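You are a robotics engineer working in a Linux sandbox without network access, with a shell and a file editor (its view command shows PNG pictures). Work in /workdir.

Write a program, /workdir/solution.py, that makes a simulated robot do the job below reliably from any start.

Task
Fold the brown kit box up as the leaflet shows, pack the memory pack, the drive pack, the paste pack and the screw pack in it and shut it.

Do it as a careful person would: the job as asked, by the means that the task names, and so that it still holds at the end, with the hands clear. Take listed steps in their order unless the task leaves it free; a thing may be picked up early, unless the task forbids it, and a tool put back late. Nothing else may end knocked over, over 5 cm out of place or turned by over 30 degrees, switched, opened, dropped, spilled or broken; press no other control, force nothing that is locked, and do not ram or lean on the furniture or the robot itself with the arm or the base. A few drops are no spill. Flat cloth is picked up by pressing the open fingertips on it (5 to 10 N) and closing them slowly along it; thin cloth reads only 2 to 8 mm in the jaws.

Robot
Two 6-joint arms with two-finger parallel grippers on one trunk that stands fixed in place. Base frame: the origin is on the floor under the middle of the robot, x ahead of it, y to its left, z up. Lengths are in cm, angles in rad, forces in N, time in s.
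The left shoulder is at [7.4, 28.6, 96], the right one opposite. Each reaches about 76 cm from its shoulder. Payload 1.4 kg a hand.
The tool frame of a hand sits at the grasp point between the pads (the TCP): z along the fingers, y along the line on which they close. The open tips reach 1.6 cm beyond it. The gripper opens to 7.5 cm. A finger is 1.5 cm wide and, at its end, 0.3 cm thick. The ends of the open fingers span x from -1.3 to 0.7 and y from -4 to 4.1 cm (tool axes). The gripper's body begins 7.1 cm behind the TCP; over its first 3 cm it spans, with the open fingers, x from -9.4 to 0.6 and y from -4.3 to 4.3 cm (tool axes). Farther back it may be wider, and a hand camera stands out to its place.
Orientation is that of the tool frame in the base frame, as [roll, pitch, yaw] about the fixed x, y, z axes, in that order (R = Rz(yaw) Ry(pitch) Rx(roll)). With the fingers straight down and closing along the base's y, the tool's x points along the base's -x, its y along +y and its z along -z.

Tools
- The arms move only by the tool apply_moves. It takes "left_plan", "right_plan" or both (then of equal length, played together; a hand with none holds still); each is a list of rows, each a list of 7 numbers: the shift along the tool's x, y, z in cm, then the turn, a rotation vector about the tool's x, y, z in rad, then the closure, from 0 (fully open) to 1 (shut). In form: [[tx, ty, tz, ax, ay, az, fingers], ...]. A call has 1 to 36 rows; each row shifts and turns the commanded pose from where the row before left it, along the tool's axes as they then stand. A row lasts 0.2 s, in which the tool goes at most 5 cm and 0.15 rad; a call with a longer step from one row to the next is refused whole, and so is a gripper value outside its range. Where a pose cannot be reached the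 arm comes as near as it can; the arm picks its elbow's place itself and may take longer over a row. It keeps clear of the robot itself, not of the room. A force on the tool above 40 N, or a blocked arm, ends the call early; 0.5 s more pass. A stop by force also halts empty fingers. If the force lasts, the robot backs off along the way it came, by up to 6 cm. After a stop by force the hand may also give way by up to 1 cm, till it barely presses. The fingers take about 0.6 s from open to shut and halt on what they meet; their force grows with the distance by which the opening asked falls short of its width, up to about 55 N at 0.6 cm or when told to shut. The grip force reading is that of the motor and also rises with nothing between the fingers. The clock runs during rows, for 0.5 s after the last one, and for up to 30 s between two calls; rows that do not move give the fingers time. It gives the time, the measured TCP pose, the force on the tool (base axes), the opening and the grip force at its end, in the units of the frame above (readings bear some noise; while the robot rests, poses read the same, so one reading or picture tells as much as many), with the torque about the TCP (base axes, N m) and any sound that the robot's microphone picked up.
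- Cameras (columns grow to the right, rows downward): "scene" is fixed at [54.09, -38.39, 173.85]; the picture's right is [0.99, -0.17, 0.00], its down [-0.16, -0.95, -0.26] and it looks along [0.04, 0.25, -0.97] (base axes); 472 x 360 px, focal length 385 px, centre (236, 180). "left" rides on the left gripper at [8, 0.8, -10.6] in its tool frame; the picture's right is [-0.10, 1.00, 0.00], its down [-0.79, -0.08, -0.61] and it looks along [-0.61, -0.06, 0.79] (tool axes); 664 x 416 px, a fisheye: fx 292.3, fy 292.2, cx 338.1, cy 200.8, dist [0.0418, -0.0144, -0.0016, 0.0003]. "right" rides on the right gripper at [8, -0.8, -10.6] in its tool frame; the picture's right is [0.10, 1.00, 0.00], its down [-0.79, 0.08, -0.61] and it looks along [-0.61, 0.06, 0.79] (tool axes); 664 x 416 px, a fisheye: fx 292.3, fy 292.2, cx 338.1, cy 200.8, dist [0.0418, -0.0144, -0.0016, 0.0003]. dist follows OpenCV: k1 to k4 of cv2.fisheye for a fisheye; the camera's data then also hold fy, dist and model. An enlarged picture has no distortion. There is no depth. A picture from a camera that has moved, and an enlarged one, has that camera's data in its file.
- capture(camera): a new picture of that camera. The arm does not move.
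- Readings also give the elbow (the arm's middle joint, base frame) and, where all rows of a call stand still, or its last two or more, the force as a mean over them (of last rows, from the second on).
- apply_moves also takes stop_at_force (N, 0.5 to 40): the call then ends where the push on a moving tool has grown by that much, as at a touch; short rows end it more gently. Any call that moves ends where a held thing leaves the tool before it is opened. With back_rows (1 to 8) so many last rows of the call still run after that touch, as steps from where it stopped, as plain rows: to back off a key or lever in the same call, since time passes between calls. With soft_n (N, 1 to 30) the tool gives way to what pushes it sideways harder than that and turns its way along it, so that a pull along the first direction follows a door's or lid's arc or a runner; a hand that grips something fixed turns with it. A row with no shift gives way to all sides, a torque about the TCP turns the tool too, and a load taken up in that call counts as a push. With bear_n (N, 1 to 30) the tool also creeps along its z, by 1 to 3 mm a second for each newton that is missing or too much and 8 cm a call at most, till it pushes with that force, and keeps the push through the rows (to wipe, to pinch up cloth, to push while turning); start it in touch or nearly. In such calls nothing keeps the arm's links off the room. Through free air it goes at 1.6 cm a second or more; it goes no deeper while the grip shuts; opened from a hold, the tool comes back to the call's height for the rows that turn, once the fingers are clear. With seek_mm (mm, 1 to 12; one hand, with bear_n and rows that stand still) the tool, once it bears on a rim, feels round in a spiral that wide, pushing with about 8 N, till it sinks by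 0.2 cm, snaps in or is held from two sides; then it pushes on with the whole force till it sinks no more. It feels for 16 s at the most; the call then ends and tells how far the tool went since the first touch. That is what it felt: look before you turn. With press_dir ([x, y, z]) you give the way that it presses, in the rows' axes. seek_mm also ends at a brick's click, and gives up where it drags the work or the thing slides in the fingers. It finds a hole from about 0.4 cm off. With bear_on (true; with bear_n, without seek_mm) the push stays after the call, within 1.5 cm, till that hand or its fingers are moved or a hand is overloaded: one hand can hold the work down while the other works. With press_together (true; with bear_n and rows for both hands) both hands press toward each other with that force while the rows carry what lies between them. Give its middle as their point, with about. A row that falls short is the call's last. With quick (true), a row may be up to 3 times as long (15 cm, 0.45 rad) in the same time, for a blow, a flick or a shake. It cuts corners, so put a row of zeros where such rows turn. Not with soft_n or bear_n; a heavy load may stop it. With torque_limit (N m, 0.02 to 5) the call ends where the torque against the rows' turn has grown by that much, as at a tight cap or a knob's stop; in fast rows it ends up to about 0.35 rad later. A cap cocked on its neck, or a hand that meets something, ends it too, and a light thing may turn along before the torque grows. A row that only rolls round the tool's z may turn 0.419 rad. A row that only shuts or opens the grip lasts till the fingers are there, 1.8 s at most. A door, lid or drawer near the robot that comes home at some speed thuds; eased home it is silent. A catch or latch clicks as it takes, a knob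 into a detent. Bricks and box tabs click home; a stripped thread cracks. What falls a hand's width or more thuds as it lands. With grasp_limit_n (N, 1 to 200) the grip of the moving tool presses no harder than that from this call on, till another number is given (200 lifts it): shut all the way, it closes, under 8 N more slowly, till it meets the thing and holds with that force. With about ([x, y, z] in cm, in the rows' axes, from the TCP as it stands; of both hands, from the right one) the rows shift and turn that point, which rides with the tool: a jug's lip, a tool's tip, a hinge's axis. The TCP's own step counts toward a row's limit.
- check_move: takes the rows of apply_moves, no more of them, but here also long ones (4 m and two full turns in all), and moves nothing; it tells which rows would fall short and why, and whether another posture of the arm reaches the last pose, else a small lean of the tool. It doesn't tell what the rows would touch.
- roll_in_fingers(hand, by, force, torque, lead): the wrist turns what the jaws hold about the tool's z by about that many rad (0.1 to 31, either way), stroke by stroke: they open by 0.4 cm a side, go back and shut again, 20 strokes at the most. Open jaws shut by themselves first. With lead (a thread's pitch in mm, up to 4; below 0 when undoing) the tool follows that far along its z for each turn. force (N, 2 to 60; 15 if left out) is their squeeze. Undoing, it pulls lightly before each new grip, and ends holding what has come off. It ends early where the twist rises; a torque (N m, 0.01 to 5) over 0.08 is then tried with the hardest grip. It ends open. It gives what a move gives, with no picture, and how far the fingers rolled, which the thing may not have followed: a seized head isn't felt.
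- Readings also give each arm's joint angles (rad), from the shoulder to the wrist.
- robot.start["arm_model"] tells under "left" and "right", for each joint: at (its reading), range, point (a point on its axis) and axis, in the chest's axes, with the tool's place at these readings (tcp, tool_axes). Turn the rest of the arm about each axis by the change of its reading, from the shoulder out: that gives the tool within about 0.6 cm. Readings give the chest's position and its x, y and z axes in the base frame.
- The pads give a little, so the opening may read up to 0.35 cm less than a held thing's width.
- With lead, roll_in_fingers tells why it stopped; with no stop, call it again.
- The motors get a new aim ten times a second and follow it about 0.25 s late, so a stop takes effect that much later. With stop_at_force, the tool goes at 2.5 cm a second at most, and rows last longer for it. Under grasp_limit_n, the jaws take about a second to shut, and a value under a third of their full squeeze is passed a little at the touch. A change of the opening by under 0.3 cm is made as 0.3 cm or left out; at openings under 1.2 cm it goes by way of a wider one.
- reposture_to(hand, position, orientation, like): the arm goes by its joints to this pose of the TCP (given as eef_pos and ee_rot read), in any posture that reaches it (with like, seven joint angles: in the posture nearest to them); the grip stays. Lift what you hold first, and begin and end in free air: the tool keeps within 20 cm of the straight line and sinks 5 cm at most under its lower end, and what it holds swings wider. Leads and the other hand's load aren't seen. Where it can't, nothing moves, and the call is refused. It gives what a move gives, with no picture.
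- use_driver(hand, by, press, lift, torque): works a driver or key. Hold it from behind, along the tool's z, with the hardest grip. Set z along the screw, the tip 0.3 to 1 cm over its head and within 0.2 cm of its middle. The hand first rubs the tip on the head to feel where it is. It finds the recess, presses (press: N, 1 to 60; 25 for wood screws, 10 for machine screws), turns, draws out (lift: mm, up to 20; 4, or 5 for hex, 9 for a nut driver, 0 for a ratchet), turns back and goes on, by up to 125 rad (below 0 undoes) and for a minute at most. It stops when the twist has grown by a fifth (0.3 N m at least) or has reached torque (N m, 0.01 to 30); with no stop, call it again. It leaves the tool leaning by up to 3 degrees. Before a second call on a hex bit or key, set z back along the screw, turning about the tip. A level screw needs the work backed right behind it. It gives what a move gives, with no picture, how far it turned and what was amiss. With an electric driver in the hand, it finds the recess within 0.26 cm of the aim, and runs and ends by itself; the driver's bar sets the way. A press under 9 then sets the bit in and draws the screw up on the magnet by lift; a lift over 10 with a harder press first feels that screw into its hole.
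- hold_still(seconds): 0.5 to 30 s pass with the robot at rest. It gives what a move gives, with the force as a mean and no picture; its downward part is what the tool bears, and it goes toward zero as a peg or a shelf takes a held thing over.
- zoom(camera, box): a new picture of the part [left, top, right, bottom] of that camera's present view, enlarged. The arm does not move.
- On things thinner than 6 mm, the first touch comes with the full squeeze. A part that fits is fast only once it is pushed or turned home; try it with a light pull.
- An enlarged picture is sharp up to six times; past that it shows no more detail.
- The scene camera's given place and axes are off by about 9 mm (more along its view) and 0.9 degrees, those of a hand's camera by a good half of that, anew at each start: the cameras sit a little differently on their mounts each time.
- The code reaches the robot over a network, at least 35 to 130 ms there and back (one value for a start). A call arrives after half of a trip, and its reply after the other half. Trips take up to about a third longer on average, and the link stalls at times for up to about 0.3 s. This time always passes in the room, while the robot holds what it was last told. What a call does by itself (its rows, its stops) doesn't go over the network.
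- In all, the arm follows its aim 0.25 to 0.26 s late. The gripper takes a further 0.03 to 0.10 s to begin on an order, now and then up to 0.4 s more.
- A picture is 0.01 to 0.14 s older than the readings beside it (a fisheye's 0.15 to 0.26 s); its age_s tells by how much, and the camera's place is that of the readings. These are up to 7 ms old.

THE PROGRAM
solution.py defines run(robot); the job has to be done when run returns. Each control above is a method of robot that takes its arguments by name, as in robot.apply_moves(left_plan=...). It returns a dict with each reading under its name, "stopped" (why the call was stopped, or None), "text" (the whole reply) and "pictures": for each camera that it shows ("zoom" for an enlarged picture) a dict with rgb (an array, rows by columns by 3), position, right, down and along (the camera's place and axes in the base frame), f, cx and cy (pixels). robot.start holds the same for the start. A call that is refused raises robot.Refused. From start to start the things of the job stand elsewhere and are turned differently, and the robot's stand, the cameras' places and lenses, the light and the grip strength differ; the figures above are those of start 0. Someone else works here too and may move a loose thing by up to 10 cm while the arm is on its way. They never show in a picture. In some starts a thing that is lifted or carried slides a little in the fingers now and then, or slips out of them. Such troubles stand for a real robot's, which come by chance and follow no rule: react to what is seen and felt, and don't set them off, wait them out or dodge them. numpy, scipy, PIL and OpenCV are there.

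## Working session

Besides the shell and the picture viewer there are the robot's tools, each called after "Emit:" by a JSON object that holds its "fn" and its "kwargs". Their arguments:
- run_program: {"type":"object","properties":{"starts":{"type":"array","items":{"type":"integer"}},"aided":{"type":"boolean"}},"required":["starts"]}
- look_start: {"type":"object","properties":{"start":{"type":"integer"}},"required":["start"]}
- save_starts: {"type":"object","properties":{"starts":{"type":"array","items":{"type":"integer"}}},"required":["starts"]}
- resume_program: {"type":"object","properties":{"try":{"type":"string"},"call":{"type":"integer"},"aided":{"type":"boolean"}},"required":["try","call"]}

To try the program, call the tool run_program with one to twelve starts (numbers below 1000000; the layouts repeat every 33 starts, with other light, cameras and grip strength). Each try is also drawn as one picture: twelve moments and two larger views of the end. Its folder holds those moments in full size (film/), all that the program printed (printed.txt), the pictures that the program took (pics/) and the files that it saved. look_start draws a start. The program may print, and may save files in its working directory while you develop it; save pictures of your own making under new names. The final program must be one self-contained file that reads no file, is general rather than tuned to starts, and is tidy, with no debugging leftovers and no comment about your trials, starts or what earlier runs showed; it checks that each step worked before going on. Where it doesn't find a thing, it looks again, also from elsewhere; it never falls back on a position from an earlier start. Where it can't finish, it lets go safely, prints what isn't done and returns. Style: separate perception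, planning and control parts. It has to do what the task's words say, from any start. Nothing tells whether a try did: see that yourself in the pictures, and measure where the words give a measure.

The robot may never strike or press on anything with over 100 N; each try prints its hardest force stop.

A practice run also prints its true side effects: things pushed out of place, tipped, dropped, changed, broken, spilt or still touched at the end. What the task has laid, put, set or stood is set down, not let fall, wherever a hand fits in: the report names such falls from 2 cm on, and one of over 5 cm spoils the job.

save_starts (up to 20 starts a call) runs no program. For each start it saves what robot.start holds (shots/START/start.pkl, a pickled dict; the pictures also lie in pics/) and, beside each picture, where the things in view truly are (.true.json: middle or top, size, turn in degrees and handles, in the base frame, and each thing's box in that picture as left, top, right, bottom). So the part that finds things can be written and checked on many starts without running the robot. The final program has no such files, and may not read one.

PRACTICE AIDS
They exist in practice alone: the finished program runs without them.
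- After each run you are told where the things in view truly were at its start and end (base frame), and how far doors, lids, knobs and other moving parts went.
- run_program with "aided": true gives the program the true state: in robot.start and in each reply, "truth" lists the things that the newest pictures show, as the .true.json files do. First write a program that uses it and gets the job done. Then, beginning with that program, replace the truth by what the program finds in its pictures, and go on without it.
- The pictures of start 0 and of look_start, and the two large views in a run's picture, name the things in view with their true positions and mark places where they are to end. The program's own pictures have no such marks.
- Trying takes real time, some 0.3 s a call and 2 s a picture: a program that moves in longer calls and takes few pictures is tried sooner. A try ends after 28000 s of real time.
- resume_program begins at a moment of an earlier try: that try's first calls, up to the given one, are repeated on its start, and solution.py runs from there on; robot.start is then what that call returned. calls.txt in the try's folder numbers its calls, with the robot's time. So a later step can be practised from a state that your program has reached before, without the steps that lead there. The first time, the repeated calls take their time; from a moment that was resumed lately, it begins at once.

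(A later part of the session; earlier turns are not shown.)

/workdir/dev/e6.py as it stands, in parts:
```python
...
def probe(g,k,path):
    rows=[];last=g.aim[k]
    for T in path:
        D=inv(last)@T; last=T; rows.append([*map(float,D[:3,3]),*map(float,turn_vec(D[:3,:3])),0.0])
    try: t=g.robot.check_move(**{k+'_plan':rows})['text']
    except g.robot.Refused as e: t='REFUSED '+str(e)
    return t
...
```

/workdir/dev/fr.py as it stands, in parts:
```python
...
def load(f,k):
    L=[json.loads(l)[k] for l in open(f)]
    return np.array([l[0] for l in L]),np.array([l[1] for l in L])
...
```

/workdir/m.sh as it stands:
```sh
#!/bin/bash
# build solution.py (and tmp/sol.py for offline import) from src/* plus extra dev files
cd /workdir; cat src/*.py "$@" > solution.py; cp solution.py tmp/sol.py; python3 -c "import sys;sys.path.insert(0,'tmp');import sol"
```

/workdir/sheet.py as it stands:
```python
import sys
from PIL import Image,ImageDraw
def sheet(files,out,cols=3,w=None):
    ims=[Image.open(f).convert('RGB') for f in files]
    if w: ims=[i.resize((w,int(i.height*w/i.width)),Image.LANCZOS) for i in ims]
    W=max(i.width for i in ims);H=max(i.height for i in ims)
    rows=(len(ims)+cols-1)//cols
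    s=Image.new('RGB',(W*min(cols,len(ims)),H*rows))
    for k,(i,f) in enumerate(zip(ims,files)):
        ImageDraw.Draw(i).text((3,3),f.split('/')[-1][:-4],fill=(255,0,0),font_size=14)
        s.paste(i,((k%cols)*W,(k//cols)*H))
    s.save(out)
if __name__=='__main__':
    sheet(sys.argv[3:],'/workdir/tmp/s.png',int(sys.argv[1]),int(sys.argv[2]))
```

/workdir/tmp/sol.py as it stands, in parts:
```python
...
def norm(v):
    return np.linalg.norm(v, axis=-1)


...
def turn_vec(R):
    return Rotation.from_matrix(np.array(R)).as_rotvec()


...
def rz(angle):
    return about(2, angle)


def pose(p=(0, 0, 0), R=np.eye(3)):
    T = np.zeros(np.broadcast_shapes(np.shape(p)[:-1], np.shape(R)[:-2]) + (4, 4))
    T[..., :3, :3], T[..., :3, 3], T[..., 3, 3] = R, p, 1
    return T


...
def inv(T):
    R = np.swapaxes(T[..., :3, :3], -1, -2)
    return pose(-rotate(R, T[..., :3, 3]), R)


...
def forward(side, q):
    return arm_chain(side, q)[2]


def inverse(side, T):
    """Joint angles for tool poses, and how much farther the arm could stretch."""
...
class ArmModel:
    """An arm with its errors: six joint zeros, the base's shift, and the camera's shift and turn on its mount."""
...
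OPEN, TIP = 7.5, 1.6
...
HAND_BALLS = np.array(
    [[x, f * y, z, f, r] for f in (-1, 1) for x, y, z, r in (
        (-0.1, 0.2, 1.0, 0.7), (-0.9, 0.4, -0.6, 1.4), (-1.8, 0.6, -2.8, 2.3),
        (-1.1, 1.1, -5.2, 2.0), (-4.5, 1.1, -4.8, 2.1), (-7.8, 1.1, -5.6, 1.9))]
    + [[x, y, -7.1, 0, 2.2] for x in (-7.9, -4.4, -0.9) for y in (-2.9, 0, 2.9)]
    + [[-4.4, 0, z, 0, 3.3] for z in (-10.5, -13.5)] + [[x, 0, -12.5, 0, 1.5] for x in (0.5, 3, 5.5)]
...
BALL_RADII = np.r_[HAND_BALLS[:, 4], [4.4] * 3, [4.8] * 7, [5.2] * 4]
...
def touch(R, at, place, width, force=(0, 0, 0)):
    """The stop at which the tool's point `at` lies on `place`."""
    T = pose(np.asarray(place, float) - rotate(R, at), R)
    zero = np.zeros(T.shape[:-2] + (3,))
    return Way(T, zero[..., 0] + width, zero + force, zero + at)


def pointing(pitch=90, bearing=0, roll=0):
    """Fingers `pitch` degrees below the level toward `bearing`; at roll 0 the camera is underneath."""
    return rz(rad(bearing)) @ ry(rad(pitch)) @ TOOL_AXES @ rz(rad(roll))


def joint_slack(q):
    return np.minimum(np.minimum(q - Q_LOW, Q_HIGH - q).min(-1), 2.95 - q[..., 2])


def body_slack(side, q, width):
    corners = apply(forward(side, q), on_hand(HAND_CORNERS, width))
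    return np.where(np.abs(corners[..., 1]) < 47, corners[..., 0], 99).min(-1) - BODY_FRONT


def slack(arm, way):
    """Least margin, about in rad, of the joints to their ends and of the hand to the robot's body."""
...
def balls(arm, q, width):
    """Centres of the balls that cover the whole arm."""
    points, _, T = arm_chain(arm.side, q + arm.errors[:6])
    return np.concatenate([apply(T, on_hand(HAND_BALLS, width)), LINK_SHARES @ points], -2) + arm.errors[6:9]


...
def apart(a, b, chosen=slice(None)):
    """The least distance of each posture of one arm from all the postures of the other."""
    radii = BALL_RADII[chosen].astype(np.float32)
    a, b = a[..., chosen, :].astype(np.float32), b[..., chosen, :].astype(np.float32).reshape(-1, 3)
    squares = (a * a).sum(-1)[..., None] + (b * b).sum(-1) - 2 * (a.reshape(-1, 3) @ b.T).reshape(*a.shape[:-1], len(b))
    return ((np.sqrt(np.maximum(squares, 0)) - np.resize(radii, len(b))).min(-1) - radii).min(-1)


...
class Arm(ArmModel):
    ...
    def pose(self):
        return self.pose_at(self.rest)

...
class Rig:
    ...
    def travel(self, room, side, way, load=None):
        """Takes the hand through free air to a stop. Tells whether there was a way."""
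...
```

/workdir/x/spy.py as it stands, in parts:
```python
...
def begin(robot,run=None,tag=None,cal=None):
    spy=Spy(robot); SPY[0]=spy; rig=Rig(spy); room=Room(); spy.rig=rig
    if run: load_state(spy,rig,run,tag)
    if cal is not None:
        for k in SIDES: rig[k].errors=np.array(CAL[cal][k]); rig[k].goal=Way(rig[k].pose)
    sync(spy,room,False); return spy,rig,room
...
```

```bash
cd /workdir; cat src/47_moving.py src/50_control.py src/55_skills.py x/spy.py x/t1.py x/feas.py
```

```text
# ======================================================================== planning: moving the box

def drag_plan(rig, room, target, press=10.0):
    """Both open fingertips press on the floor and slide the blank; it only turns while it slides, so they stir."""
    angle = wrap(heading(target) - heading(room.box))
    grips = np.array(list(itertools.product((-4, 0, 4), (-2, 0, 2), rad(np.arange(0, 360, 30)), rad([0, -20, 20, -40]))))
    R = rz(grips[:, 2]) @ ry(grips[:, 3]) @ rx(np.pi)
    holds = touch(R, fingertip(R) * [1, 0, 1], np.c_[grips[:, :2], np.full(len(R), CARD)], OPEN)
    stirs = int(np.ceil(max(0, abs(angle) * 22 - norm(target[:3, 3] - room.box[:3, 3])) / 8))
    shares = np.linspace(0, 1, 8 * stirs + 5)
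    phase = 2 * np.pi * stirs * shares
    places = room.box[:3, 3] + np.outer(shares, target[:3, 3] - room.box[:3, 3])
    places += 1.3 * np.c_[np.cos(phase) - 1, np.sin(phase), 0 * phase]
    boxes = pose(places, rz(heading(room.box) + 1.15 * angle * shares))
    stops = [placed(box, holds) for box in boxes]
    pulls = unit(np.gradient([spot(stop.pose, stop.at) for stop in stops], axis=0))
    ways = stacked([stop._replace(force=press * (0.42 * pull - UP)) for stop, pull in zip(stops, pulls)])
    card, options = standing(room.angles), []
    for arm in rig.arms.values():
        found = np.flatnonzero(reachable(arm.side, ways.pose).all(1))
        least = slack(arm, picked(ways, found)).min(1)
        options += [(abs(grips[i, 3]) + 0.03 * norm(grips[i, :2]) + 4 * max(0, 0.35 - s), arm.side, i)
                    for i, s in zip(found, least) if s > 0.07]
    for cost, side, i in sorted(options):
        own, arm = picked(ways, i), rig[side]
        if card_margin(picked(holds, i), card) > 0.8 and room.margin(arm, arm.joints_for(own.pose), own.width).min() > 0.6:
            path = [picked(own, k) for k in range(len(shares))]
            first, last = unloaded(path[0]), unloaded(path[-1])
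            return Plan(cost, side, {"near": [shifted(first, 1.5 * UP)], "press": [first, first._replace(force=-press * UP)],
                                     "drag": path, "away": [last._replace(force=-press * UP), last, shifted(last, 1.5 * UP)]},
                        None, room.angles)
    return None


# ======================================================================== control: the arms

class Stuck(Exception):
    """A step could not be carried out."""


class Arm(ArmModel):
    """One arm: where it is, and what it was last told."""

    def __init__(self, side):
        super().__init__(side)
        self.moving = np.zeros(6)
        self.bias = np.array([0, -0.003, 0, 0, 0, 0])
        self.q = self.width = self.squeeze = self.aim = self.goal = None

    def read(self, reply):
        self.q = np.array(reply[self.side + "_joint angles"])[[0, 1, 3, 4, 5, 6]]
        self.width = reply[self.side + "_grip_width"]
        self.squeeze = reply[self.side + "_finger_force"]

    @property
    def rest(self):
        return self.q - PLAY * self.moving

    @property
    def pose(self):
        return self.pose_at(self.rest)

    @property
    def miss(self):
        """How far the working point of the hand is from where it was sent."""
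        return spot(self.pose, self.goal.at) - spot(self.goal.pose, self.goal.at)

    def felt(self):
        """The force that the hand exerts, from how far the joints trail their aims."""
        trail = inverse(self.side, self.aim)[0] - self.q - self.bias - self.moving * FRICTION
        spread = np.array([0.002, 0.004, 0.004, 0.004, 0.003, 0.003])
        model = levers(self.side, self.q, self.goal.at) / (STIFFNESS * spread)[:, None]
        return np.linalg.lstsq(model, trail / spread, rcond=None)[0]

    def aims_for(self, stops, counts, by_joints):
        """Aims and openings that lead through the stops, allowing for friction and the wanted forces."""
        last = self.goal
        x = self.joints_for(last.pose) if np.any(last.force) else self.rest
        aims, run = [], np.zeros(6)
        for stop, count in zip(stops, counts):
            q0, q1 = self.joints_for(last.pose), self.joints_for(stop.pose)
            for s in np.arange(1, count + 1) / count:
                q = q0 + s * (q1 - q0) if by_joints else self.joints_for(blend(last.pose, stop.pose, s))
                mix = Way(None, *(np.add(a, s * np.subtract(b, a)) for a, b in zip(last[1:], stop[1:])))
                step = q - x
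                moves = np.abs(step) > 0.001
                run = np.where(moves, np.where(np.sign(step) == self.moving, run, 0) + np.abs(step), run)
                self.moving = np.where(moves, np.sign(step), self.moving)
                x = np.where(moves, q, x)
                aim = x + lead(self.side, q, mix) + self.bias + self.moving * (FRICTION + PLAY)
                aims.append((forward(self.side, np.clip(aim, Q_LOW + 0.003, Q_HIGH - 0.003)), mix.width))
            last = stop
        self.goal = last
        return aims, x, run


class Rig:
    """Both arms, moved along ways given in true base coordinates."""

    def __init__(self, robot):
        self.robot = robot
        self.arms = {side: Arm(side) for side in SIDES}
        self.heard = ""
        self.read(robot.start)
        for arm in self.arms.values():
            arm.aim, arm.goal = forward(arm.side, arm.q), Way(arm.pose)

    def __getitem__(self, side):
        return self.arms[side]

    def read(self, reply):
        for arm in self.arms.values():
            arm.read(reply)
        return reply

    def follow(self, ways, step=1.0, turn_step=0.07, by_joints=False, free=False, **options):
        """Moves the hands through their lists of stops together. Tells whether they got through."""
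        counts = []
        for i in range(len(next(iter(ways.values())))):
            count = 1
            for side, stops in ways.items():
                last = stops[i - 1] if i else self[side].goal
                far, angle = gap(last.pose, stops[i].pose)
                count = max(count, far / step, angle / turn_step, norm(stops[i].force - last.force) / 4)
            counts.append(int(np.ceil(count * (1.4 if by_joints else 1))))
        plans = {side: self[side].aims_for(stops, counts, by_joints) for side, stops in ways.items()}
        if not self.send({side: plan[0] for side, plan in plans.items()}, **options):
            return False
        if free:
            for side, (_, q, run) in plans.items():
                arm = self[side]
                arm.bias = arm.bias + np.where(run > 0.008, 0.3 * np.clip(q - arm.rest, -0.01, 0.01), 0)
        return True

    def move(self, side, *stops, **options):
        return self.follow({side: list(stops)}, **options)

    def send(self, aims, **options):
        rows = {side: [] for side in aims}
        for i in range(len(next(iter(aims.values())))):
            gaps = [gap(self[side].aim, aims[side][i][0]) for side in aims]
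            parts = int(np.ceil(max(max(far / 4.8, angle / 0.14, 0.001) for far, angle in gaps)))
            for side in aims:
                arm, (T, width) = self[side], aims[side][i]
                start = arm.aim
                for j in range(parts):
                    now = blend(start, T, (j + 1) / parts)
                    D, arm.aim = inv(arm.aim) @ now, now
                    closure = float(np.clip(1 - width / OPEN, 0, 1))
                    rows[side].append([*D[:3, 3].tolist(), *turn_vec(D[:3, :3]).tolist(), closure])
        for first in range(0, len(next(iter(rows.values()))), 36):
            plans = {side + "_plan": rows[side][first:first + 36] for side in rows}
            reply = self.read(self.robot.apply_moves(**plans, **options))
            if reply["stopped"] or "out of reach" in reply["text"]:
                for side in aims:
                    self.anchor(side)
                return False
        return True

    def anchor(self, side):
        """Lets the arm rest where it is, so that its commanded pose is known again."""
        arm = self[side]
        q = np.clip(arm.q + arm.bias, Q_LOW + 0.003, Q_HIGH - 0.003)
        arm.aim = forward(side, q)
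        try:
            self.read(self.robot.reposture_to(
                hand=side, position=arm.aim[:3, 3].tolist(), like=np.insert(q, 2, 0).tolist(),
                orientation=Rotation.from_matrix(arm.aim[:3, :3]).as_euler("xyz").tolist()))
        except self.robot.Refused:
            arm.aim = forward(side, arm.q)
        arm.goal = Way(arm.pose, arm.goal.width, at=arm.goal.at)

    def settle(self, side, within=0.15):
        arm = self[side]
        for _ in range(3):
            if norm(arm.miss) > within:
                self.move(side, arm.goal, free=True)

    def grip(self, side, width, **options):
        arm = self[side]
        arm.goal = arm.goal._replace(width=width)
        return self.send({side: [(arm.aim, width)]}, **options)

    def travel(self, room, side, way, load=None):
        """Takes the hand through free air to a stop. Tells whether there was a way."""
        arm = self[side]
        for _ in range(3):
            route = find_route(arm, self[OTHER[side]], room, arm.joints_for(arm.goal.pose), arm.joints_for(way.pose),
                               max(arm.width, way.width), load)
            if route is None:
                return False
            stops = [way._replace(pose=arm.pose_at(q)) for q in route[:-1]] + [way]
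            if self.move(side, *stops, by_joints=True, free=True, step=4.5, turn_step=0.13):
                return True
        return False

    def park(self, room, side):
        way = park_way(side, self[side].goal.width)
        return gap(self[side].pose, way.pose)[0] < 3 or self.travel(room, side, way)


# ======================================================================== control: carrying out strokes

PACE = {"near": 0.7, "touch": 0.5, "load": 0.6, "prise": 1.0, "under": 1.1, "press": 0.8, "drag": 1.2, "over": 0.9, "down": 0.6,
        "home": 0.5, "away": 1.5}


def bring(rig, room, ways):
    """Takes the hands through free air to their stops, parking a hand that is in the way."""
    for order, parked in ((list(ways), []), (list(ways), [OTHER[list(ways)[0]]]), (list(ways)[::-1], SIDES)):
        for side in parked:
            rig.park(room, side)
        if all(rig.travel(room, side, ways[side]) for side in order):
            return
    raise Stuck("no free way for the arms")


def carry_out(rig, room, plan):
    """Does a planned step. Tells whether the hands got through it."""
    side, helper = plan.side, OTHER[plan.side]
    arm, first = rig[side], next(iter(plan.parts.values()))[0]
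    angles, scoops = room.angles, "under" in plan.parts
    if not plan.hold:
        rig.park(room, helper)
        bring(rig, room, {side: first})
    elif plan.pressed.get("floor") and not scoops:
        rig.park(room, side)
        bring(rig, room, {helper: plan.hold[0]})
    else:
        bring(rig, room, {helper: plan.hold[0], side: first})
    if plan.hold and not scoops:
        rig.settle(helper, 0.25)
        rig.move(helper, *plan.hold[1:])
        room.angles = plan.pressed
        trace("hold", rig[helper])
    through = gap(arm.goal.pose, first.pose)[0] < 0.1 or rig.travel(room, side, first)
    room.angles = angles
    if through:
        rig.settle(side)
        offset = np.zeros(3)
        for name, part in plan.parts.items():
            if through or name == "away":
                through &= rig.move(side, *[shifted(way, offset) for way in part], step=PACE[name])
                if name == "touch":
                    offset[2] += np.clip(arm.miss[2], -0.6, 0.6)
                if name == "load":
                    offset[:2] += np.clip(arm.miss[:2], -1, 1)
                if name == "under":
                    rig.move(helper, *plan.hold[1:], step=0.7)
                trace(name, arm)
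    if plan.hold:
        rig.move(helper, *plan.hold[-2::-1])
    return through

import pickle,time
np.set_printoptions(precision=2,suppress=True,linewidth=170)
TRUE_NAME={'front':'front wall','top':'wall top','inner':'inner wall','back':'back wall','lid':'lid','flap':'lid flap','sideL':'left side','sideR':'right side','earL':'left front ear','earR':'right front ear','heelL':'left back ear','heelR':'right back ear','wingL':'left lid wing','wingR':'right lid wing'}
class Spy:
    def __init__(s,robot):
        s.r=robot; s.start=robot.start; s.Refused=robot.Refused; s.truth={}; s.t=0; s.n=0; s.take(robot.start)
    def take(s,r):
        s.t=r.get('t',s.t); s.last=r
        for t in r.get('truth',[]) or []: s.truth[t['name'].replace('brown kit box ','')]=t
    def __getattr__(s,name):
        def call(**kw):
            try: r=getattr(s.r,name)(**kw)
            except s.Refused as e: print('  REFUSED',name,str(e)[:100]); raise
            s.take(r); s.n+=1
            if name in('apply_moves','reposture_to','hold_still'):
                odd=[l for l in r['text'].split('\n') if l and not l.startswith(('t:','left_','right_','chest','left joints','right joints','stops so far'))]
                if odd: print('  !!',s.t,str(odd)[:130])
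            return r
        return call
    def box(s):
        b=s.truth['brown kit box']; return pose([*b['centre'][:2],74],rz(np.radians(b['yaw'])))
    def angles(s): return {n:s.truth[TRUE_NAME[n]]['now'] if TRUE_NAME[n] in s.truth else 0. for n in HINGES}
    def say(s,*names):
        b=s.truth['brown kit box']
        return f"[{b['centre'][0]},{b['centre'][1]},{b['yaw']:.0f}"+(f" TILT{b['tilt']}" if b['tilt'] else '')+'] '+' '.join(f"{k}={v:.0f}" for k,v in s.angles().items() if abs(v)>1.5 and (not names or k in names))
def save_state(spy,rig,tag,extra=None):
    pickle.dump((spy.n,{k:dict(a.__dict__,goal=tuple(a.goal)) for k,a in rig.arms.items()},spy.truth,extra),open(f'state_{tag}.pkl','wb')); print('#',tag,'call',spy.n)
def load_state(spy,rig,run,tag):
    spy.n,A,truth,extra=pickle.load(open(f'/workdir/runs/{run}/state_{tag}.pkl','rb'))
    for k,d in A.items(): rig[k].__dict__.update(d,goal=Way(*d['goal']))
    spy.truth=truth; spy.take(spy.start); return extra
def scene_at(spy,p,half):
    if not hasattr(scene_at,'c'): scene_at.c=spy.start.get('pictures',{}).get('scene') or spy.capture(camera='scene')['pictures']['scene']
    c=scene_at.c; d=np.asarray(p)-c['position'];z=d@c['along'];u=c['cx']+c['f']*(d@c['right'])/z;v=c['cy']+c['f']*(d@c['down'])/z;h=half*c['f']/z
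    return spy.zoom(camera='scene',box=[float(x) for x in(max(0,u-h*1.3),max(0,v-h),min(472,u+h*1.3),min(360,v+h))])
CAL={0: {'left': [0.007, -0.0118, 0.0042, 0.0602, -0.0042, -0.015, 1.7726, 0.3076, -0.4436, -0.207, 0.0277, -0.025, -0.0017, 0.0004, 0.0021], 'right': [-0.0158, -0.0143, 0.007, 0.005, -0.0115, 0.0174, -0.0397, 0.2711, -0.1185, -0.4584, 0.2258, -0.3472, 0.0007, 0.0008, 0.0041]}, 9: {'left': [0.0002, -0.0171, 0.0109, -0.0198, 0.0222, -0.0137, 0.0078, -0.3492, 0.0386, 0.1447, 0.4, 0.1203, -0.0097, -0.0019, -0.0013], 'right': [0.0079, -0.0133, 0.0028, 0.0323, 0.0258, 0.0589, 1.1338, -0.2319, -0.2032, -0.1028, -0.0909, -0.7378, 0.0009, -0.009, -0.0026]}, 20: {'left': [0.0115, -0.0235, 0.0162, 0.057, 0.0467, 0.0521, 1.9381, -0.6013, -0.4282, -0.087, 0.1868, -0.0783, -0.0006, 0.003, 0.0005], 'right': [0.0055, -0.0124, -0.0031, 0.0374, 0.0492, 0.0161, 0.4564, 0.3793, -0.314, -0.8678, 0.1001, 0.8943, -0.0002, -0.0016, 0.0035]}}
SPY=[None]
def trace(name,arm):
    s=SPY[0]; B=s.box()[:3,:3].T
    print(f'   {name:7} miss {B@arm.miss} felt {np.round(B@arm.felt(),1)} w{arm.width:.1f}',s.say(*getattr(s,'focus',())))
def begin(robot,run=None,tag=None,cal=None):
    spy=Spy(robot); SPY[0]=spy; rig=Rig(spy); room=Room(); spy.rig=rig
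    if run: load_state(spy,rig,run,tag)
    if cal is not None:
        for k in SIDES: rig[k].errors=np.array(CAL[cal][k]); rig[k].goal=Way(rig[k].pose)
    sync(spy,room,False); return spy,rig,room
def sync(spy,room,look=True):
    if look:
        r=spy.capture(camera='scene'); seen={t['name'].replace('brown kit box ','') for t in r['truth']}
        if 'brown kit box' not in seen or any(TRUE_NAME[n] not in seen for n in getattr(spy,'focus',())[:2]):
            room.angles=spy.angles()
            for k in SIDES: spy.rig.park(room,k)
            spy.capture(camera='scene')
    room.box=spy.box(); room.angles=spy.angles()
def do(spy,rig,room,label,step,*focus):
    t=time.time(); p=step.plan(rig,room.box); spy.focus=focus
    if not p: print(label,'NO PLAN'); return False
    h=p.hold and p.hold[-1]
    print(label,p.side,f'cost {p.cost:.1f} z',room.box[:3,:3].T@list(p.parts.values())[0][0].pose[:3,2],h and ('hold',spot(inv(room.box)@h.pose,h.at)[:2],h.force[2].round()))
    ok=carry_out(rig,room,p); sync(spy,room); print(' ->',ok,spy.say()); return ok
def stepwise(names):
    old=Rig.move
    def move(self,side,*stops,**o):
        if o.get('step') in [PACE[n] for n in names] and not o.get('by_joints'):
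            ok=True
            for w in stops:
                ok&=old(self,side,w,**o); trace('. %.2f %.2f'%(spot(w.pose,w.at)[2]-74,SPY[0].truth['brown kit box']['centre'][2]),self[side])
            return ok
        return old(self,side,*stops,**o)
    Rig.move=move
def drag(spy,rig,room,x,y,a):
    p=drag_plan(rig,room,pose([x,y,74],rz(rad(a)))); spy.focus=('flap',)
    if not p: print('NO DRAG'); return
    global trace
    t=trace; trace=lambda *a:0; carry_out(rig,room,p); trace=t; spy.focus=(); sync(spy,room); print('drag',p.side,f'{p.cost:.1f}',len(p.parts['drag']),(x,y,a),'->',spy.say())
def run(robot):
    spy,rig,room=begin(robot,'032_start9','parked'); stepwise(['prise']); PACE['prise']=1.01
    drag(spy,rig,room,38,10,-70); drag(spy,rig,room,38,10,-20);  drag(spy,rig,room,39,7,-38)
    save_state(spy,rig,'placed')
    do(spy,rig,room,'floor',prise_step(room,'floor',28),'back','front','top','inner')
    save_state(spy,rig,'back')
    if room.angles['back']<3: return
    do(spy,rig,room,'floor2',sweep_step(room,'floor',48),'back','front')
    save_state(spy,rig,'back2')
import sys,time,pickle; sys.path.insert(0,'/workdir/tmp')
from sol import *
class R: start=pickle.load(open('/workdir/shots/9/start.pkl','rb'))
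rig=Rig(R); room=Room()
def steps(room):
    A=room.angles
    yield 'floor',prise_step(room,'floor',28); A['back']=7
    yield 'floor2',sweep_step(room,'floor',48); A['back']=19
    for n in ('sideL','sideR'):
        yield n,sweep_step(room,n,88); A[n]=46
    for n in ('sideL','sideR'):
        yield n+'2',sweep_step(room,n,158); A[n]=88
    for n in ('earL','earR','heelL','heelR'): A[n]=85
    yield 'front',prise_step(room,'front',28); A['front']=9
    yield 'front2',sweep_step(room,'front',88); A['front']=46
    A.update(front=90,top=90,inner=90,earL=90,earR=90)
    for n in ('wingL','wingR','flap'):
        yield n,sweep_step(room,n,88); A[n]=46
        yield n+'2',sweep_step(room,n,175); A[n]=96
if __name__=='__main__':
    poses=[(39,11,-34),(40,5,-35),(36,5,-60),(40,10,-60),(30,5,-90),(36,15,-90),(42,8,-10),(38,2,-10),(45,12,-45)]
    print(' '*12,*[f'{str(p):>14}' for p in poses])
    for n,s in steps(room):
        t=time.time(); out=[s.plan(rig,pose([x,y,74],rz(rad(a)))) for x,y,a in poses]
        print(f'{n:6}{len(s.cost):5} ',*[f'{p.side[0]} {p.cost:4.1f}'.rjust(14) if p else '-'.rjust(14) for p in out],f'{time.time()-t:.1f}s')
```

View /workdir/tmp/leaf.png

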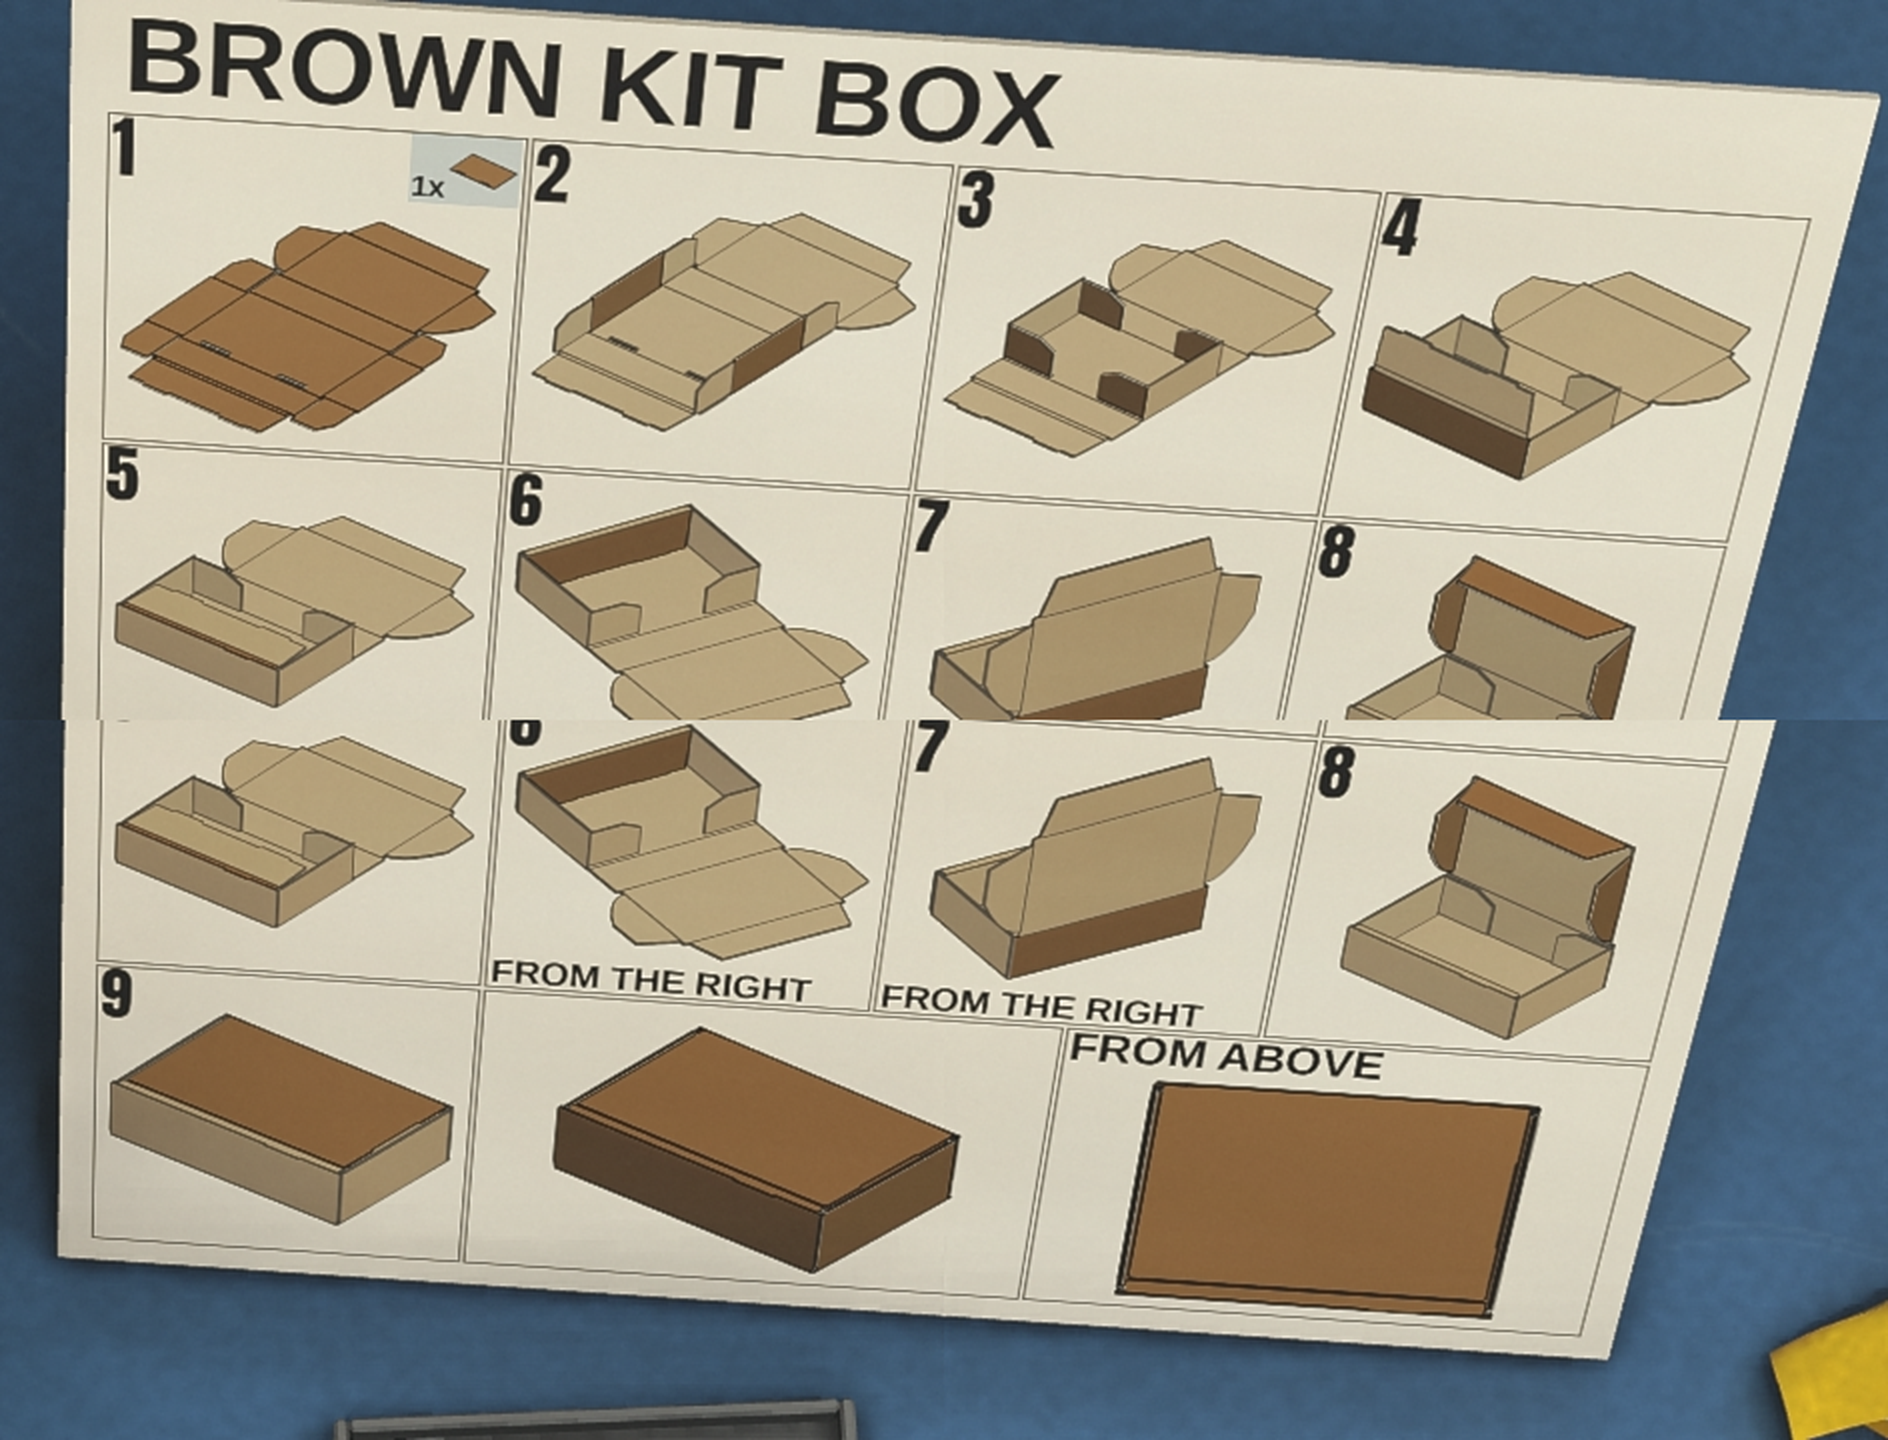

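View /workdir/start0/pics/000_scene.png

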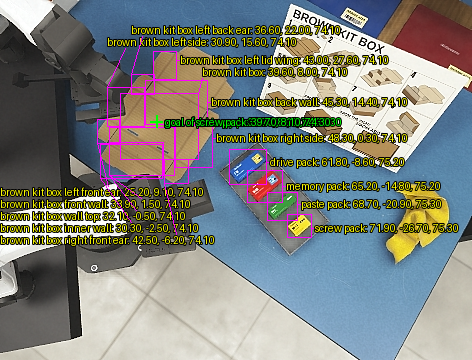

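```bash
cd /workdir; ls runs/038_start9 runs/038_start9/film | head -40; tail -25 runs/038_start9/printed.txt | cut -c1-220; tail -12 runs/038_start9/calls.txt | cut -c1-300; grep -l "other arm" runs/*/printed.txt
```

```text
runs/038_start9:
calls.txt
film
film.png
pics
printed.txt
solution.py
state_back.pkl
state_placed.pkl

runs/038_start9/film:
00_18s.png
01_23s.png
02_38s.png
03_39s.png
04_47s.png
05_49s.png
06_56s.png
07_62s.png
08_67s.png
09_73s.png
10_82s.png
11_82s.png
drag left 0.0 21 (38, 10, -70) -> [37.9,10.2,-40] 
drag left 0.0 13 (38, 10, -20) -> [38.1,10.3,-32] 
drag left 0.0 5 (39, 7, -38) -> [39.0,7.7,-34] 
# placed call 36
floor right cost 1.3 z [ 0.17  0.08 -0.98] ('hold', array([-0. ,  8.6]), np.float64(-11.0))
   hold    miss [-0.07  0.1  -0.3 ] felt [-0.2 -0.3 -9.4] w0.0 [39.0,7.7,-34] 
   near    miss [ 0.06 -0.17 -0.11] felt [-0.1 -0.1  0.7] w7.5 [39.0,7.7,-34] 
   touch   miss [ 0.07 -0.18 -0.35] felt [-0.1 -0.1 -1.7] w7.5 [39.0,7.7,-34] 
   load    miss [ 0.24  0.29 -0.11] felt [-0.4  3.2  0.4] w7.5 [39.0,7.8,-34] 
   . 1.22 74.40 miss [0.05 0.11 0.04] felt [-0.1  3.9  1. ] w7.5 [39.1,7.8,-34 TILT3] front=3 back=2
   . 3.56 74.70 miss [ 0.03  0.12 -0.16] felt [-0.1  3.8  1.4] w7.5 [39.1,7.8,-34 TILT5] front=7 top=4 inner=3 back=5
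   . 5.85 75.10 miss [ 0.04  0.16 -0.22] felt [-0.1  3.8  1. ] w7.5 [39.1,7.8,-34 TILT9] front=11 top=7 inner=6 back=9
   . 8.07 75.40 miss [ 0.02  0.32 -0.27] felt [-0.   3.7  0.5] w7.5 [39.1,7.9,-34 TILT12] front=14 top=9 inner=8 back=12
  !! 76.8 ['right hand out of reach, approached as far as the arm can: row 1 (row 1: the arm would meet the other arm; short by 0.7 cm and 0
   . 10.20 74.10 miss [0. 0. 0.] felt [-0.   1.2  1. ] w7.5 [39.0,7.8,-34] 
   prise   miss [0. 0. 0.] felt [-0.   1.2  1. ] w7.5 [39.0,7.8,-34] 
  !! 78.6 ['right hand out of reach, approached as far as the arm can: row 2 (row 2: the arm would meet the other arm; short by 1.0 cm and 0
   away    miss [0. 0. 0.] felt [-0.  -0.7 -1.8] w7.5 [39.0,7.8,-34] 
  !! 81.0 ['left hand out of reach, approached as far as the arm can: row 5 (row 5: the arm would meet the other arm; short by 2.0 cm and 0.
 -> False [39.0,7.8,-34] 
# back call 56
45 71.9 s apply_moves
46 72.9 s apply_moves
47 74.0 s apply_moves
48 75.0 s apply_moves
49 76.0 s apply_moves
50 76.8 s apply_moves
51 77.6 s reposture_to
52 78.6 s apply_moves
53 79.4 s reposture_to
54 81.0 s apply_moves
55 81.8 s reposture_to
56 81.8 s capture
runs/027_start9/printed.txt
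runs/038_start9/printed.txt
```

```bash
cd /workdir; python3 sheet.py 2 700 runs/038_start9/film/08_67s.png runs/038_start9/film/09_73s.png runs/038_start9/film/10_82s.png runs/038_start9/film/07_62s.png; cat > tmp/a.py <<'E'
import sys,pickle; sys.path.insert(0,'/workdir/tmp')
from sol import *
n,A,truth,extra=pickle.load(open('/workdir/runs/038_start9/state_back.pkl','rb'))
for k in A: print(k,A[k]['q'],A[k]['width'],A[k]['errors'][6:9])
class Z(ArmModel): pass
L,R=ArmModel('left'),ArmModel('right')
bl=balls(L,A['left']['q'],A['left']['width']); br=balls(R,A['right']['q'],A['right']['width'])
D=norm(bl[:,None]-br)-BALL_RADII[:,None]-BALL_RADII
for f in np.argsort(D.ravel())[:6]:
    i,j=np.unravel_index(f,D.shape); print(i,j,D[i,j].round(2),bl[i],br[j])
print(forward('left',A['left']['q']),forward('right',A['right']['q']))
E
python3 tmp/a.py
```

```text
left [ 0.4   0.92  1.4   0.84  1.56 -0.18] 0.0 [ 0.01 -0.35  0.04]
right [0.81 0.83 1.24 1.26 1.76 1.35] 7.5 [ 1.13 -0.23 -0.2 ]
33 31 3.62 [ 41.77  15.05 103.37] [ 37.6    3.19 107.46]
34 31 3.75 [ 38.85  16.27 105.1 ] [ 37.6    3.19 107.46]
33 30 3.9 [ 41.77  15.05 103.37] [ 37.28   2.86 105.04]
33 29 4.23 [ 41.77  15.05 103.37] [ 36.96   2.53 102.61]
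34 30 4.3 [ 38.85  16.27 105.1 ] [ 37.28   2.86 105.04]
32 31 4.45 [ 44.68  13.83 101.63] [ 37.6    3.19 107.46]
[[-0.84  0.55 -0.01 43.62]
 [ 0.55  0.84 -0.   15.02]
 [ 0.01 -0.01 -1.   75.91]
 [ 0.    0.    0.    1.  ]] [[-0.87  0.5   0.01 33.03]
 [ 0.48  0.84 -0.26 -0.05]
 [-0.14 -0.22 -0.96 83.52]
 [ 0.    0.    0.    1.  ]]
```

View /workdir/tmp/s.png

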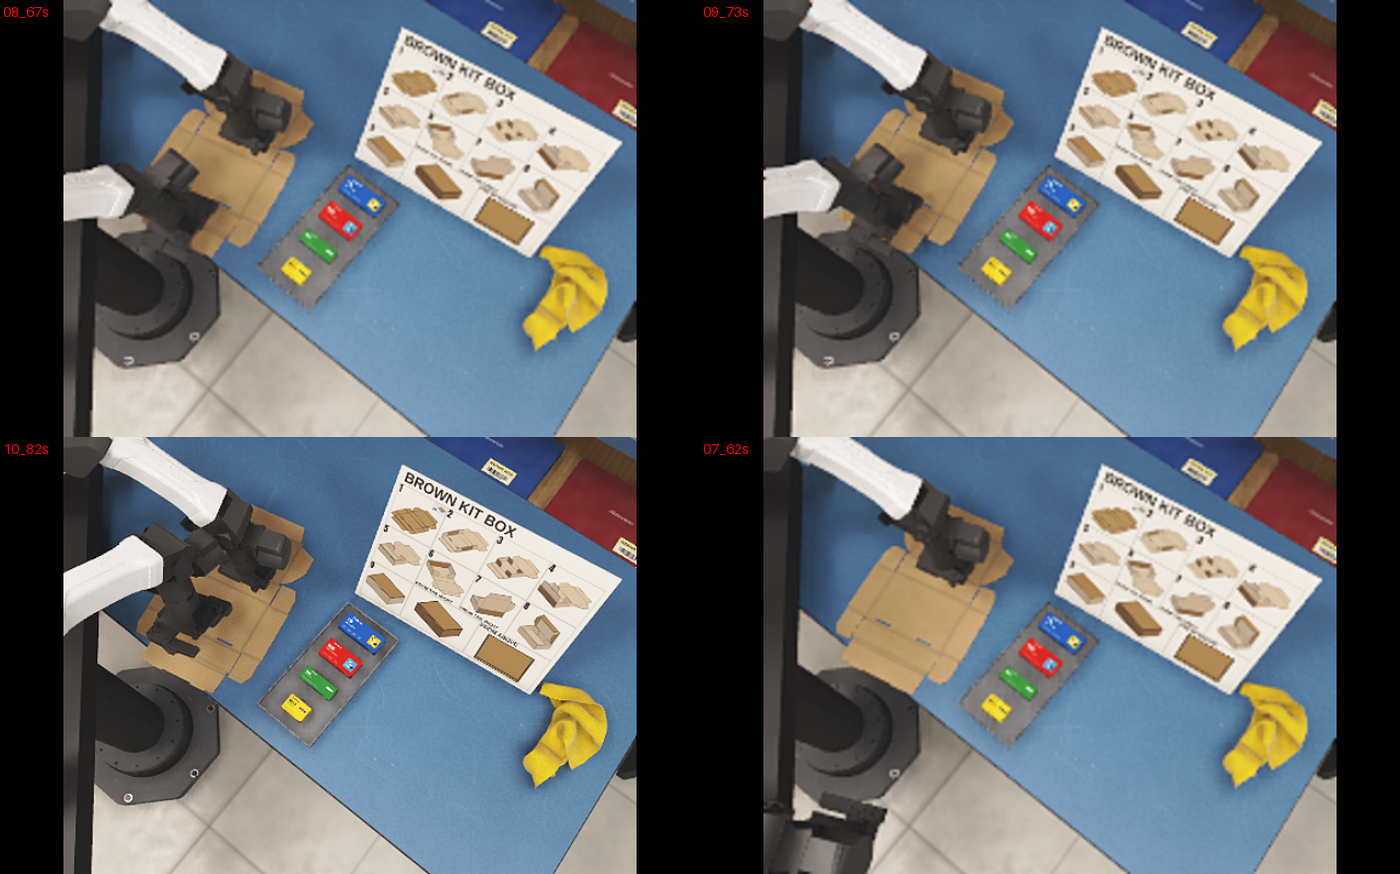

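```bash
cd /workdir; cat > x/t1.py <<'E'
def run(robot):
    spy,rig,room=begin(robot,'032_start9','parked')
    rnd=np.random.default_rng(1); out=[]
    def rows(a,Ts,w):
        r=[]
        for T in Ts:
            D=inv(a)@T; a=T; r.append([*D[:3,3].tolist(),*turn_vec(D[:3,:3]).tolist(),1-w/OPEN])
        return r
    for k in range(10):
        while 1:
            way=touch(pointing(rnd.uniform(45,95),rnd.uniform(-100,10),rnd.uniform(-110,110)),[0,0,TIP],[rnd.uniform(34,44),rnd.uniform(2,12),80],0.)
            if slack(rig['left'],way)>0.15: break
        if not rig.travel(room,'left',way): continue
        ql=inverse('left',rig['left'].aim)[0]; bl=balls(ArmModel('left'),ql,0.); R=ArmModel('right'); n=0
        while n<22:
            Rr=pointing(rnd.uniform(40,100),rnd.uniform(-20,130),rnd.uniform(-180,180)); w=rnd.choice([0,OPEN])
            end=way.pose[:3,3]+rnd.normal(0,[5,3,3]); d=rz(rnd.uniform(-0.9,0.9))@[0,-1,0]
            Ts=pose(end+np.outer(np.linspace(26,0,27),d),Rr); q,st=inverse('right',Ts)
            ok=(st>0.5)&(joint_slack(q)>0.05)&(body_slack('right',q,np.full(27,w))>1)
            ap=apart(balls(R,q,np.full(27,w)),bl)
            if ap[0]<6 or ap.min()>-2: continue
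            m=np.argmax(ap<-2)+1; f=max(0,np.argmax(ap<8)-1)
            if not ok[f:m].all(): continue
            r=robot.check_move(right_plan=rows(rig['right'].aim,Ts[f:m],w)); n+=1
            out.append((ql,rig['left'].q,q[f:m],w,ap[f:m],r['text']))
    pickle.dump(out,open('probe.pkl','wb'))
    for o in out[:2]: print(o[4].round(1),o[5][:500])
E
./m.sh x/spy.py x/t1.py
```

```text
(no output)
```

Emit:
{"fn": "resume_program", "kwargs": {"try": "032_start9", "call": 14, "aided": true}}

```text
start 9: the program ran to its end; ended at 74 s after 230 calls; force stops 0; side effects: none; picture: runs/039_start9/film.png
truly, at the start (base frame, cm): brown kit box middle [45.8, 12.2, 74.1], turned -29.0 degrees; memory pack middle [63.8, -6.5, 75.2], turned -46.0 degrees; brown kit box inside top [45.9, 12.3, 74.3], turned -29.0 degrees; drive pack middle [68.8, -1.6, 75.2], turned -46.0 degrees; paste pack middle [58.7, -11.3, 75.3], turned -46.0 degrees; screw pack middle [53.8, -15.9, 75.3], turned -46.0 degrees; brown kit box left front ear middle [31.5, 10.2, 74.1], turned to -0.0 degrees (shut 90.0, open 0.0); brown kit box left side middle [35.8, 17.8, 74.1], turned to 0.0 degrees (shut 90.0, open 0.0); brown kit box front wall middle [41.7, 4.7, 74.1], turned to -0.0 degrees (shut 90.0, open 0.0); brown kit box wall top middle [40.3, 2.3, 74.1], turned to -0.0 degrees (shut 90.0, open 0.0); brown kit box inner wall middle [39.0, -0.1, 74.1], turned to -0.0 degrees (shut 90.0, open 0.0); brown kit box left back ear middle [39.9, 25.2, 74.1], turned to 0.0 degrees (shut 90.0, open 0.0); brown kit box back wall middle [50.0, 19.7, 74.1], turned to -0.0 degrees (shut 90.0, open 0.0); brown kit box right front ear middle [51.7, -1.1, 74.1], turned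 to -0.0 degrees (shut 90.0, open 0.0); brown kit box left lid wing middle [45.0, 32.0, 74.1], turned to 0.0 degrees (shut 90.0, open 0.0); brown kit box right side middle [55.9, 6.5, 74.1], turned to 0.0 degrees (shut 90.0, open 0.0)
truly, at the end (base frame, cm): brown kit box middle [39.0, 11.0, 74.2], turned -34.0 degrees; memory pack middle [63.8, -6.5, 75.2], turned -46.0 degrees; brown kit box inside top [39.1, 11.2, 74.3], turned -34.0 degrees; drive pack middle [68.8, -1.6, 75.2], turned -46.0 degrees; paste pack middle [58.7, -11.3, 75.3], turned -46.0 degrees; screw pack middle [53.8, -15.9, 75.3], turned -46.0 degrees; brown kit box front wall middle [34.1, 4.0, 74.2], turned to 0.0 degrees (shut 90.0, open 0.0); brown kit box right front ear middle [43.6, -2.7, 74.2], turned to 0.0 degrees (shut 90.0, open 0.0); brown kit box wall top middle [32.6, 1.7, 74.2], turned to 0.0 degrees (shut 90.0, open 0.0); brown kit box right side middle [48.5, 4.5, 74.2], turned to 0.0 degrees (shut 90.0, open 0.0); brown kit box inner wall middle [31.1, -0.5, 74.2], turned to 0.0 degrees (shut 90.0, open 0.0); brown kit box back wall middle [43.8, 18.1, 74.2], turned to -0.0 degrees (shut 90.0, open 0.0); brown kit box right back ear middle [53.3, 11.5, 74.2], turned to 0.0 degrees (shut 90.0, open 0.0); brown kit box left front ear middle [24.5, 10.4, 74.2], turned to 0.0 degrees (shut 90.0, open 0.0); brown kit box left side middle [29.4, 17.6, 74.2], turned to 0.0 degrees (shut 90.0, open 0.0); brown kit box left back ear middle [34.3, 24.6, 74.2], turned to 0.0 degrees (shut 90.0, open 0.0)
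truly, parts that move: brown kit box left front ear turns from 90 (shut) to 0 (open) degrees: -0 at the start, -0 to -0 on the way, 0 at the end; brown kit box left side turns from 90 (shut) to 0 (open) degrees: 0 at the start, 0 to 0 on the way, 0 at the end; brown kit box front wall turns from 90 (shut) to 0 (open) degrees: -0 at the start, -0 to -0 on the way, 0 at the end; brown kit box wall top turns from 90 (shut) to 0 (open) degrees: -0 at the start, -0 to -0 on the way, 0 at the end; brown kit box inner wall turns from 90 (shut) to 0 (open) degrees: -0 at the start, -0 to -0 on the way, 0 at the end; brown kit box left back ear turns from 90 (shut) to 0 (open) degrees: 0 at the start, 0 to 0 on the way, 0 at the end; brown kit box back wall turns from 90 (shut) to 0 (open) degrees: -0 at the start, -0 to -0 on the way, -0 at the end; brown kit box right front ear turns from 90 (shut) to 0 (open) degrees: -0 at the start, -0 to -0 on the way, 0 at the end
[ 8.4  7.5  6.7  5.8  5.   4.2  3.5  2.8  2.   1.2  0.5 -0.2 -0.8 -1.7 -2.5] right hand would fall short: row 11, 12, 13, 14, 15 (row 11: the arm would meet the other arm; short by 0.4 cm and 0.0 rad; no clear posture reaches the last pose from here; it does with the tool turned by [0.262, -0.052, 0.0] rad about the base axes)
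[ 8.5  7.6  6.8  6.   5.1  4.1  3.2  2.2  1.3  0.4 -0.5 -1.4 -2.2] right hand would fall short: row 13 (row 13: the arm would meet the other arm; short by 0.7 cm and 0.0 rad; no clear posture reaches the last pose from here; it does with the tool turned by [0.262, 0.07, -0.017] rad about the base axes)
```

```bash
cd /workdir; cat > tmp/a.py <<'E'
import sys,pickle,re; sys.path.insert(0,'/workdir/tmp')
from sol import *
out=pickle.load(open('/workdir/runs/039_start9/probe.pkl','rb'))
L,R=ArmModel('left'),ArmModel('right'); res=[]; B=[]
for ql,qm,q,w,ap,t in out:
    m=re.search(r'row (\d+): ([^;]*); short by ([\d.]+)',t)
    if not m: res.append((-9,ap[-1].round(1),'free')); B.append((qm,q[-1],w,0)); continue
    i=int(m[1])-1
    if i==0 or 'other' not in m[2]: res.append((-10,m[2][:30],i)); continue
    s=min(1,float(m[3])); qq=q[i]+s*(q[i-1]-q[i]); B.append((qm,qq,w,1))
    bl=balls(L,qm,0.); br=balls(R,qq,w); D=norm(bl[:,None]-br)-BALL_RADII[:,None]-BALL_RADII
    a,b=np.unravel_index(D.argmin(),D.shape); res.append((round(D.min(),1),int(a),int(b),float(w)))
pickle.dump(B,open('tmp/bound.pkl','wb'))
res.sort(key=lambda r:-r[0]); print(len(res),sum(r[0]==-9 for r in res),sum(r[0]==-10 for r in res)); print(' '.join(f'{r[0]}:{r[1]},{r[2]}' for r in res if r[0]>-9))
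print(len(HAND_BALLS))
E
python3 tmp/a.py
```

```text
220 99 0
5.3:14,11 4.9:12,28 4.5:14,29 3.8:14,14 3.6:14,20 3.2:28,14 3.1:12,28 3.1:14,11 3.1:14,26 2.7:15,11 2.7:27,29 2.3:2,9 2.3:15,26 2.0:12,28 1.7:14,28 1.7:15,5 1.7:5,9 1.6:27,26 1.6:12,28 1.5:15,20 1.4:15,5 1.4:17,14 1.3:27,26 1.3:18,26 1.2:14,22 1.2:15,14 1.1:27,26 1.1:12,20 1.1:14,8 1.0:14,9 1.0:26,14 0.9:15,17 0.7:18,12 0.7:26,12 0.6:1,5 0.5:2,10 0.5:14,28 0.5:14,12 0.4:27,26 0.4:18,11 0.4:18,26 0.4:14,28 0.4:4,20 0.1:12,20 0.1:27,27 0.1:14,26 0.0:5,20 0.0:18,11 0.0:18,17 0.0:14,11 0.0:27,26 0.0:18,12 -0.0:27,27 0.0:2,12 -0.1:14,20 -0.1:10,9 -0.1:2,9 -0.1:4,20 -0.1:14,20 -0.2:15,9 -0.2:27,29 -0.2:18,9 -0.2:11,20 -0.2:11,10 -0.3:15,17 -0.3:18,24 -0.3:12,28 -0.3:15,14 -0.3:28,27 -0.4:12,12 -0.5:23,27 -0.5:14,28 -0.5:15,26 -0.5:12,26 -0.5:27,9 -0.5:18,14 -0.6:15,20 -0.6:18,26 -0.6:27,28 -0.6:1,12 -0.6:18,14 -0.7:2,9 -0.8:27,26 -0.8:2,11 -0.8:18,26 -0.8:27,12 -0.8:12,14 -1.0:12,10 -1.1:18,14 -1.2:2,17 -1.3:23,27 -1.3:14,14 -1.3:14,11 -1.4:28,27 -1.4:2,9 -1.4:27,26 -1.4:11,20 -1.5:12,14 -1.5:2,9 -1.5:14,9 -1.5:2,10 -1.5:15,10 -1.6:26,13 -1.6:12,14 -1.6:12,13 -1.7:0,4 -1.7:28,27 -1.9:15,5 -1.9:18,24 -1.9:27,27 -1.9:2,5 -1.9:26,13 -2.0:26,10 -2.1:22,27 -2.1:15,14 -2.1:27,12 -2.2:9,14 -2.2:17,11 -2.3:22,27 -2.3:15,5 -2.3:12,20
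28
```

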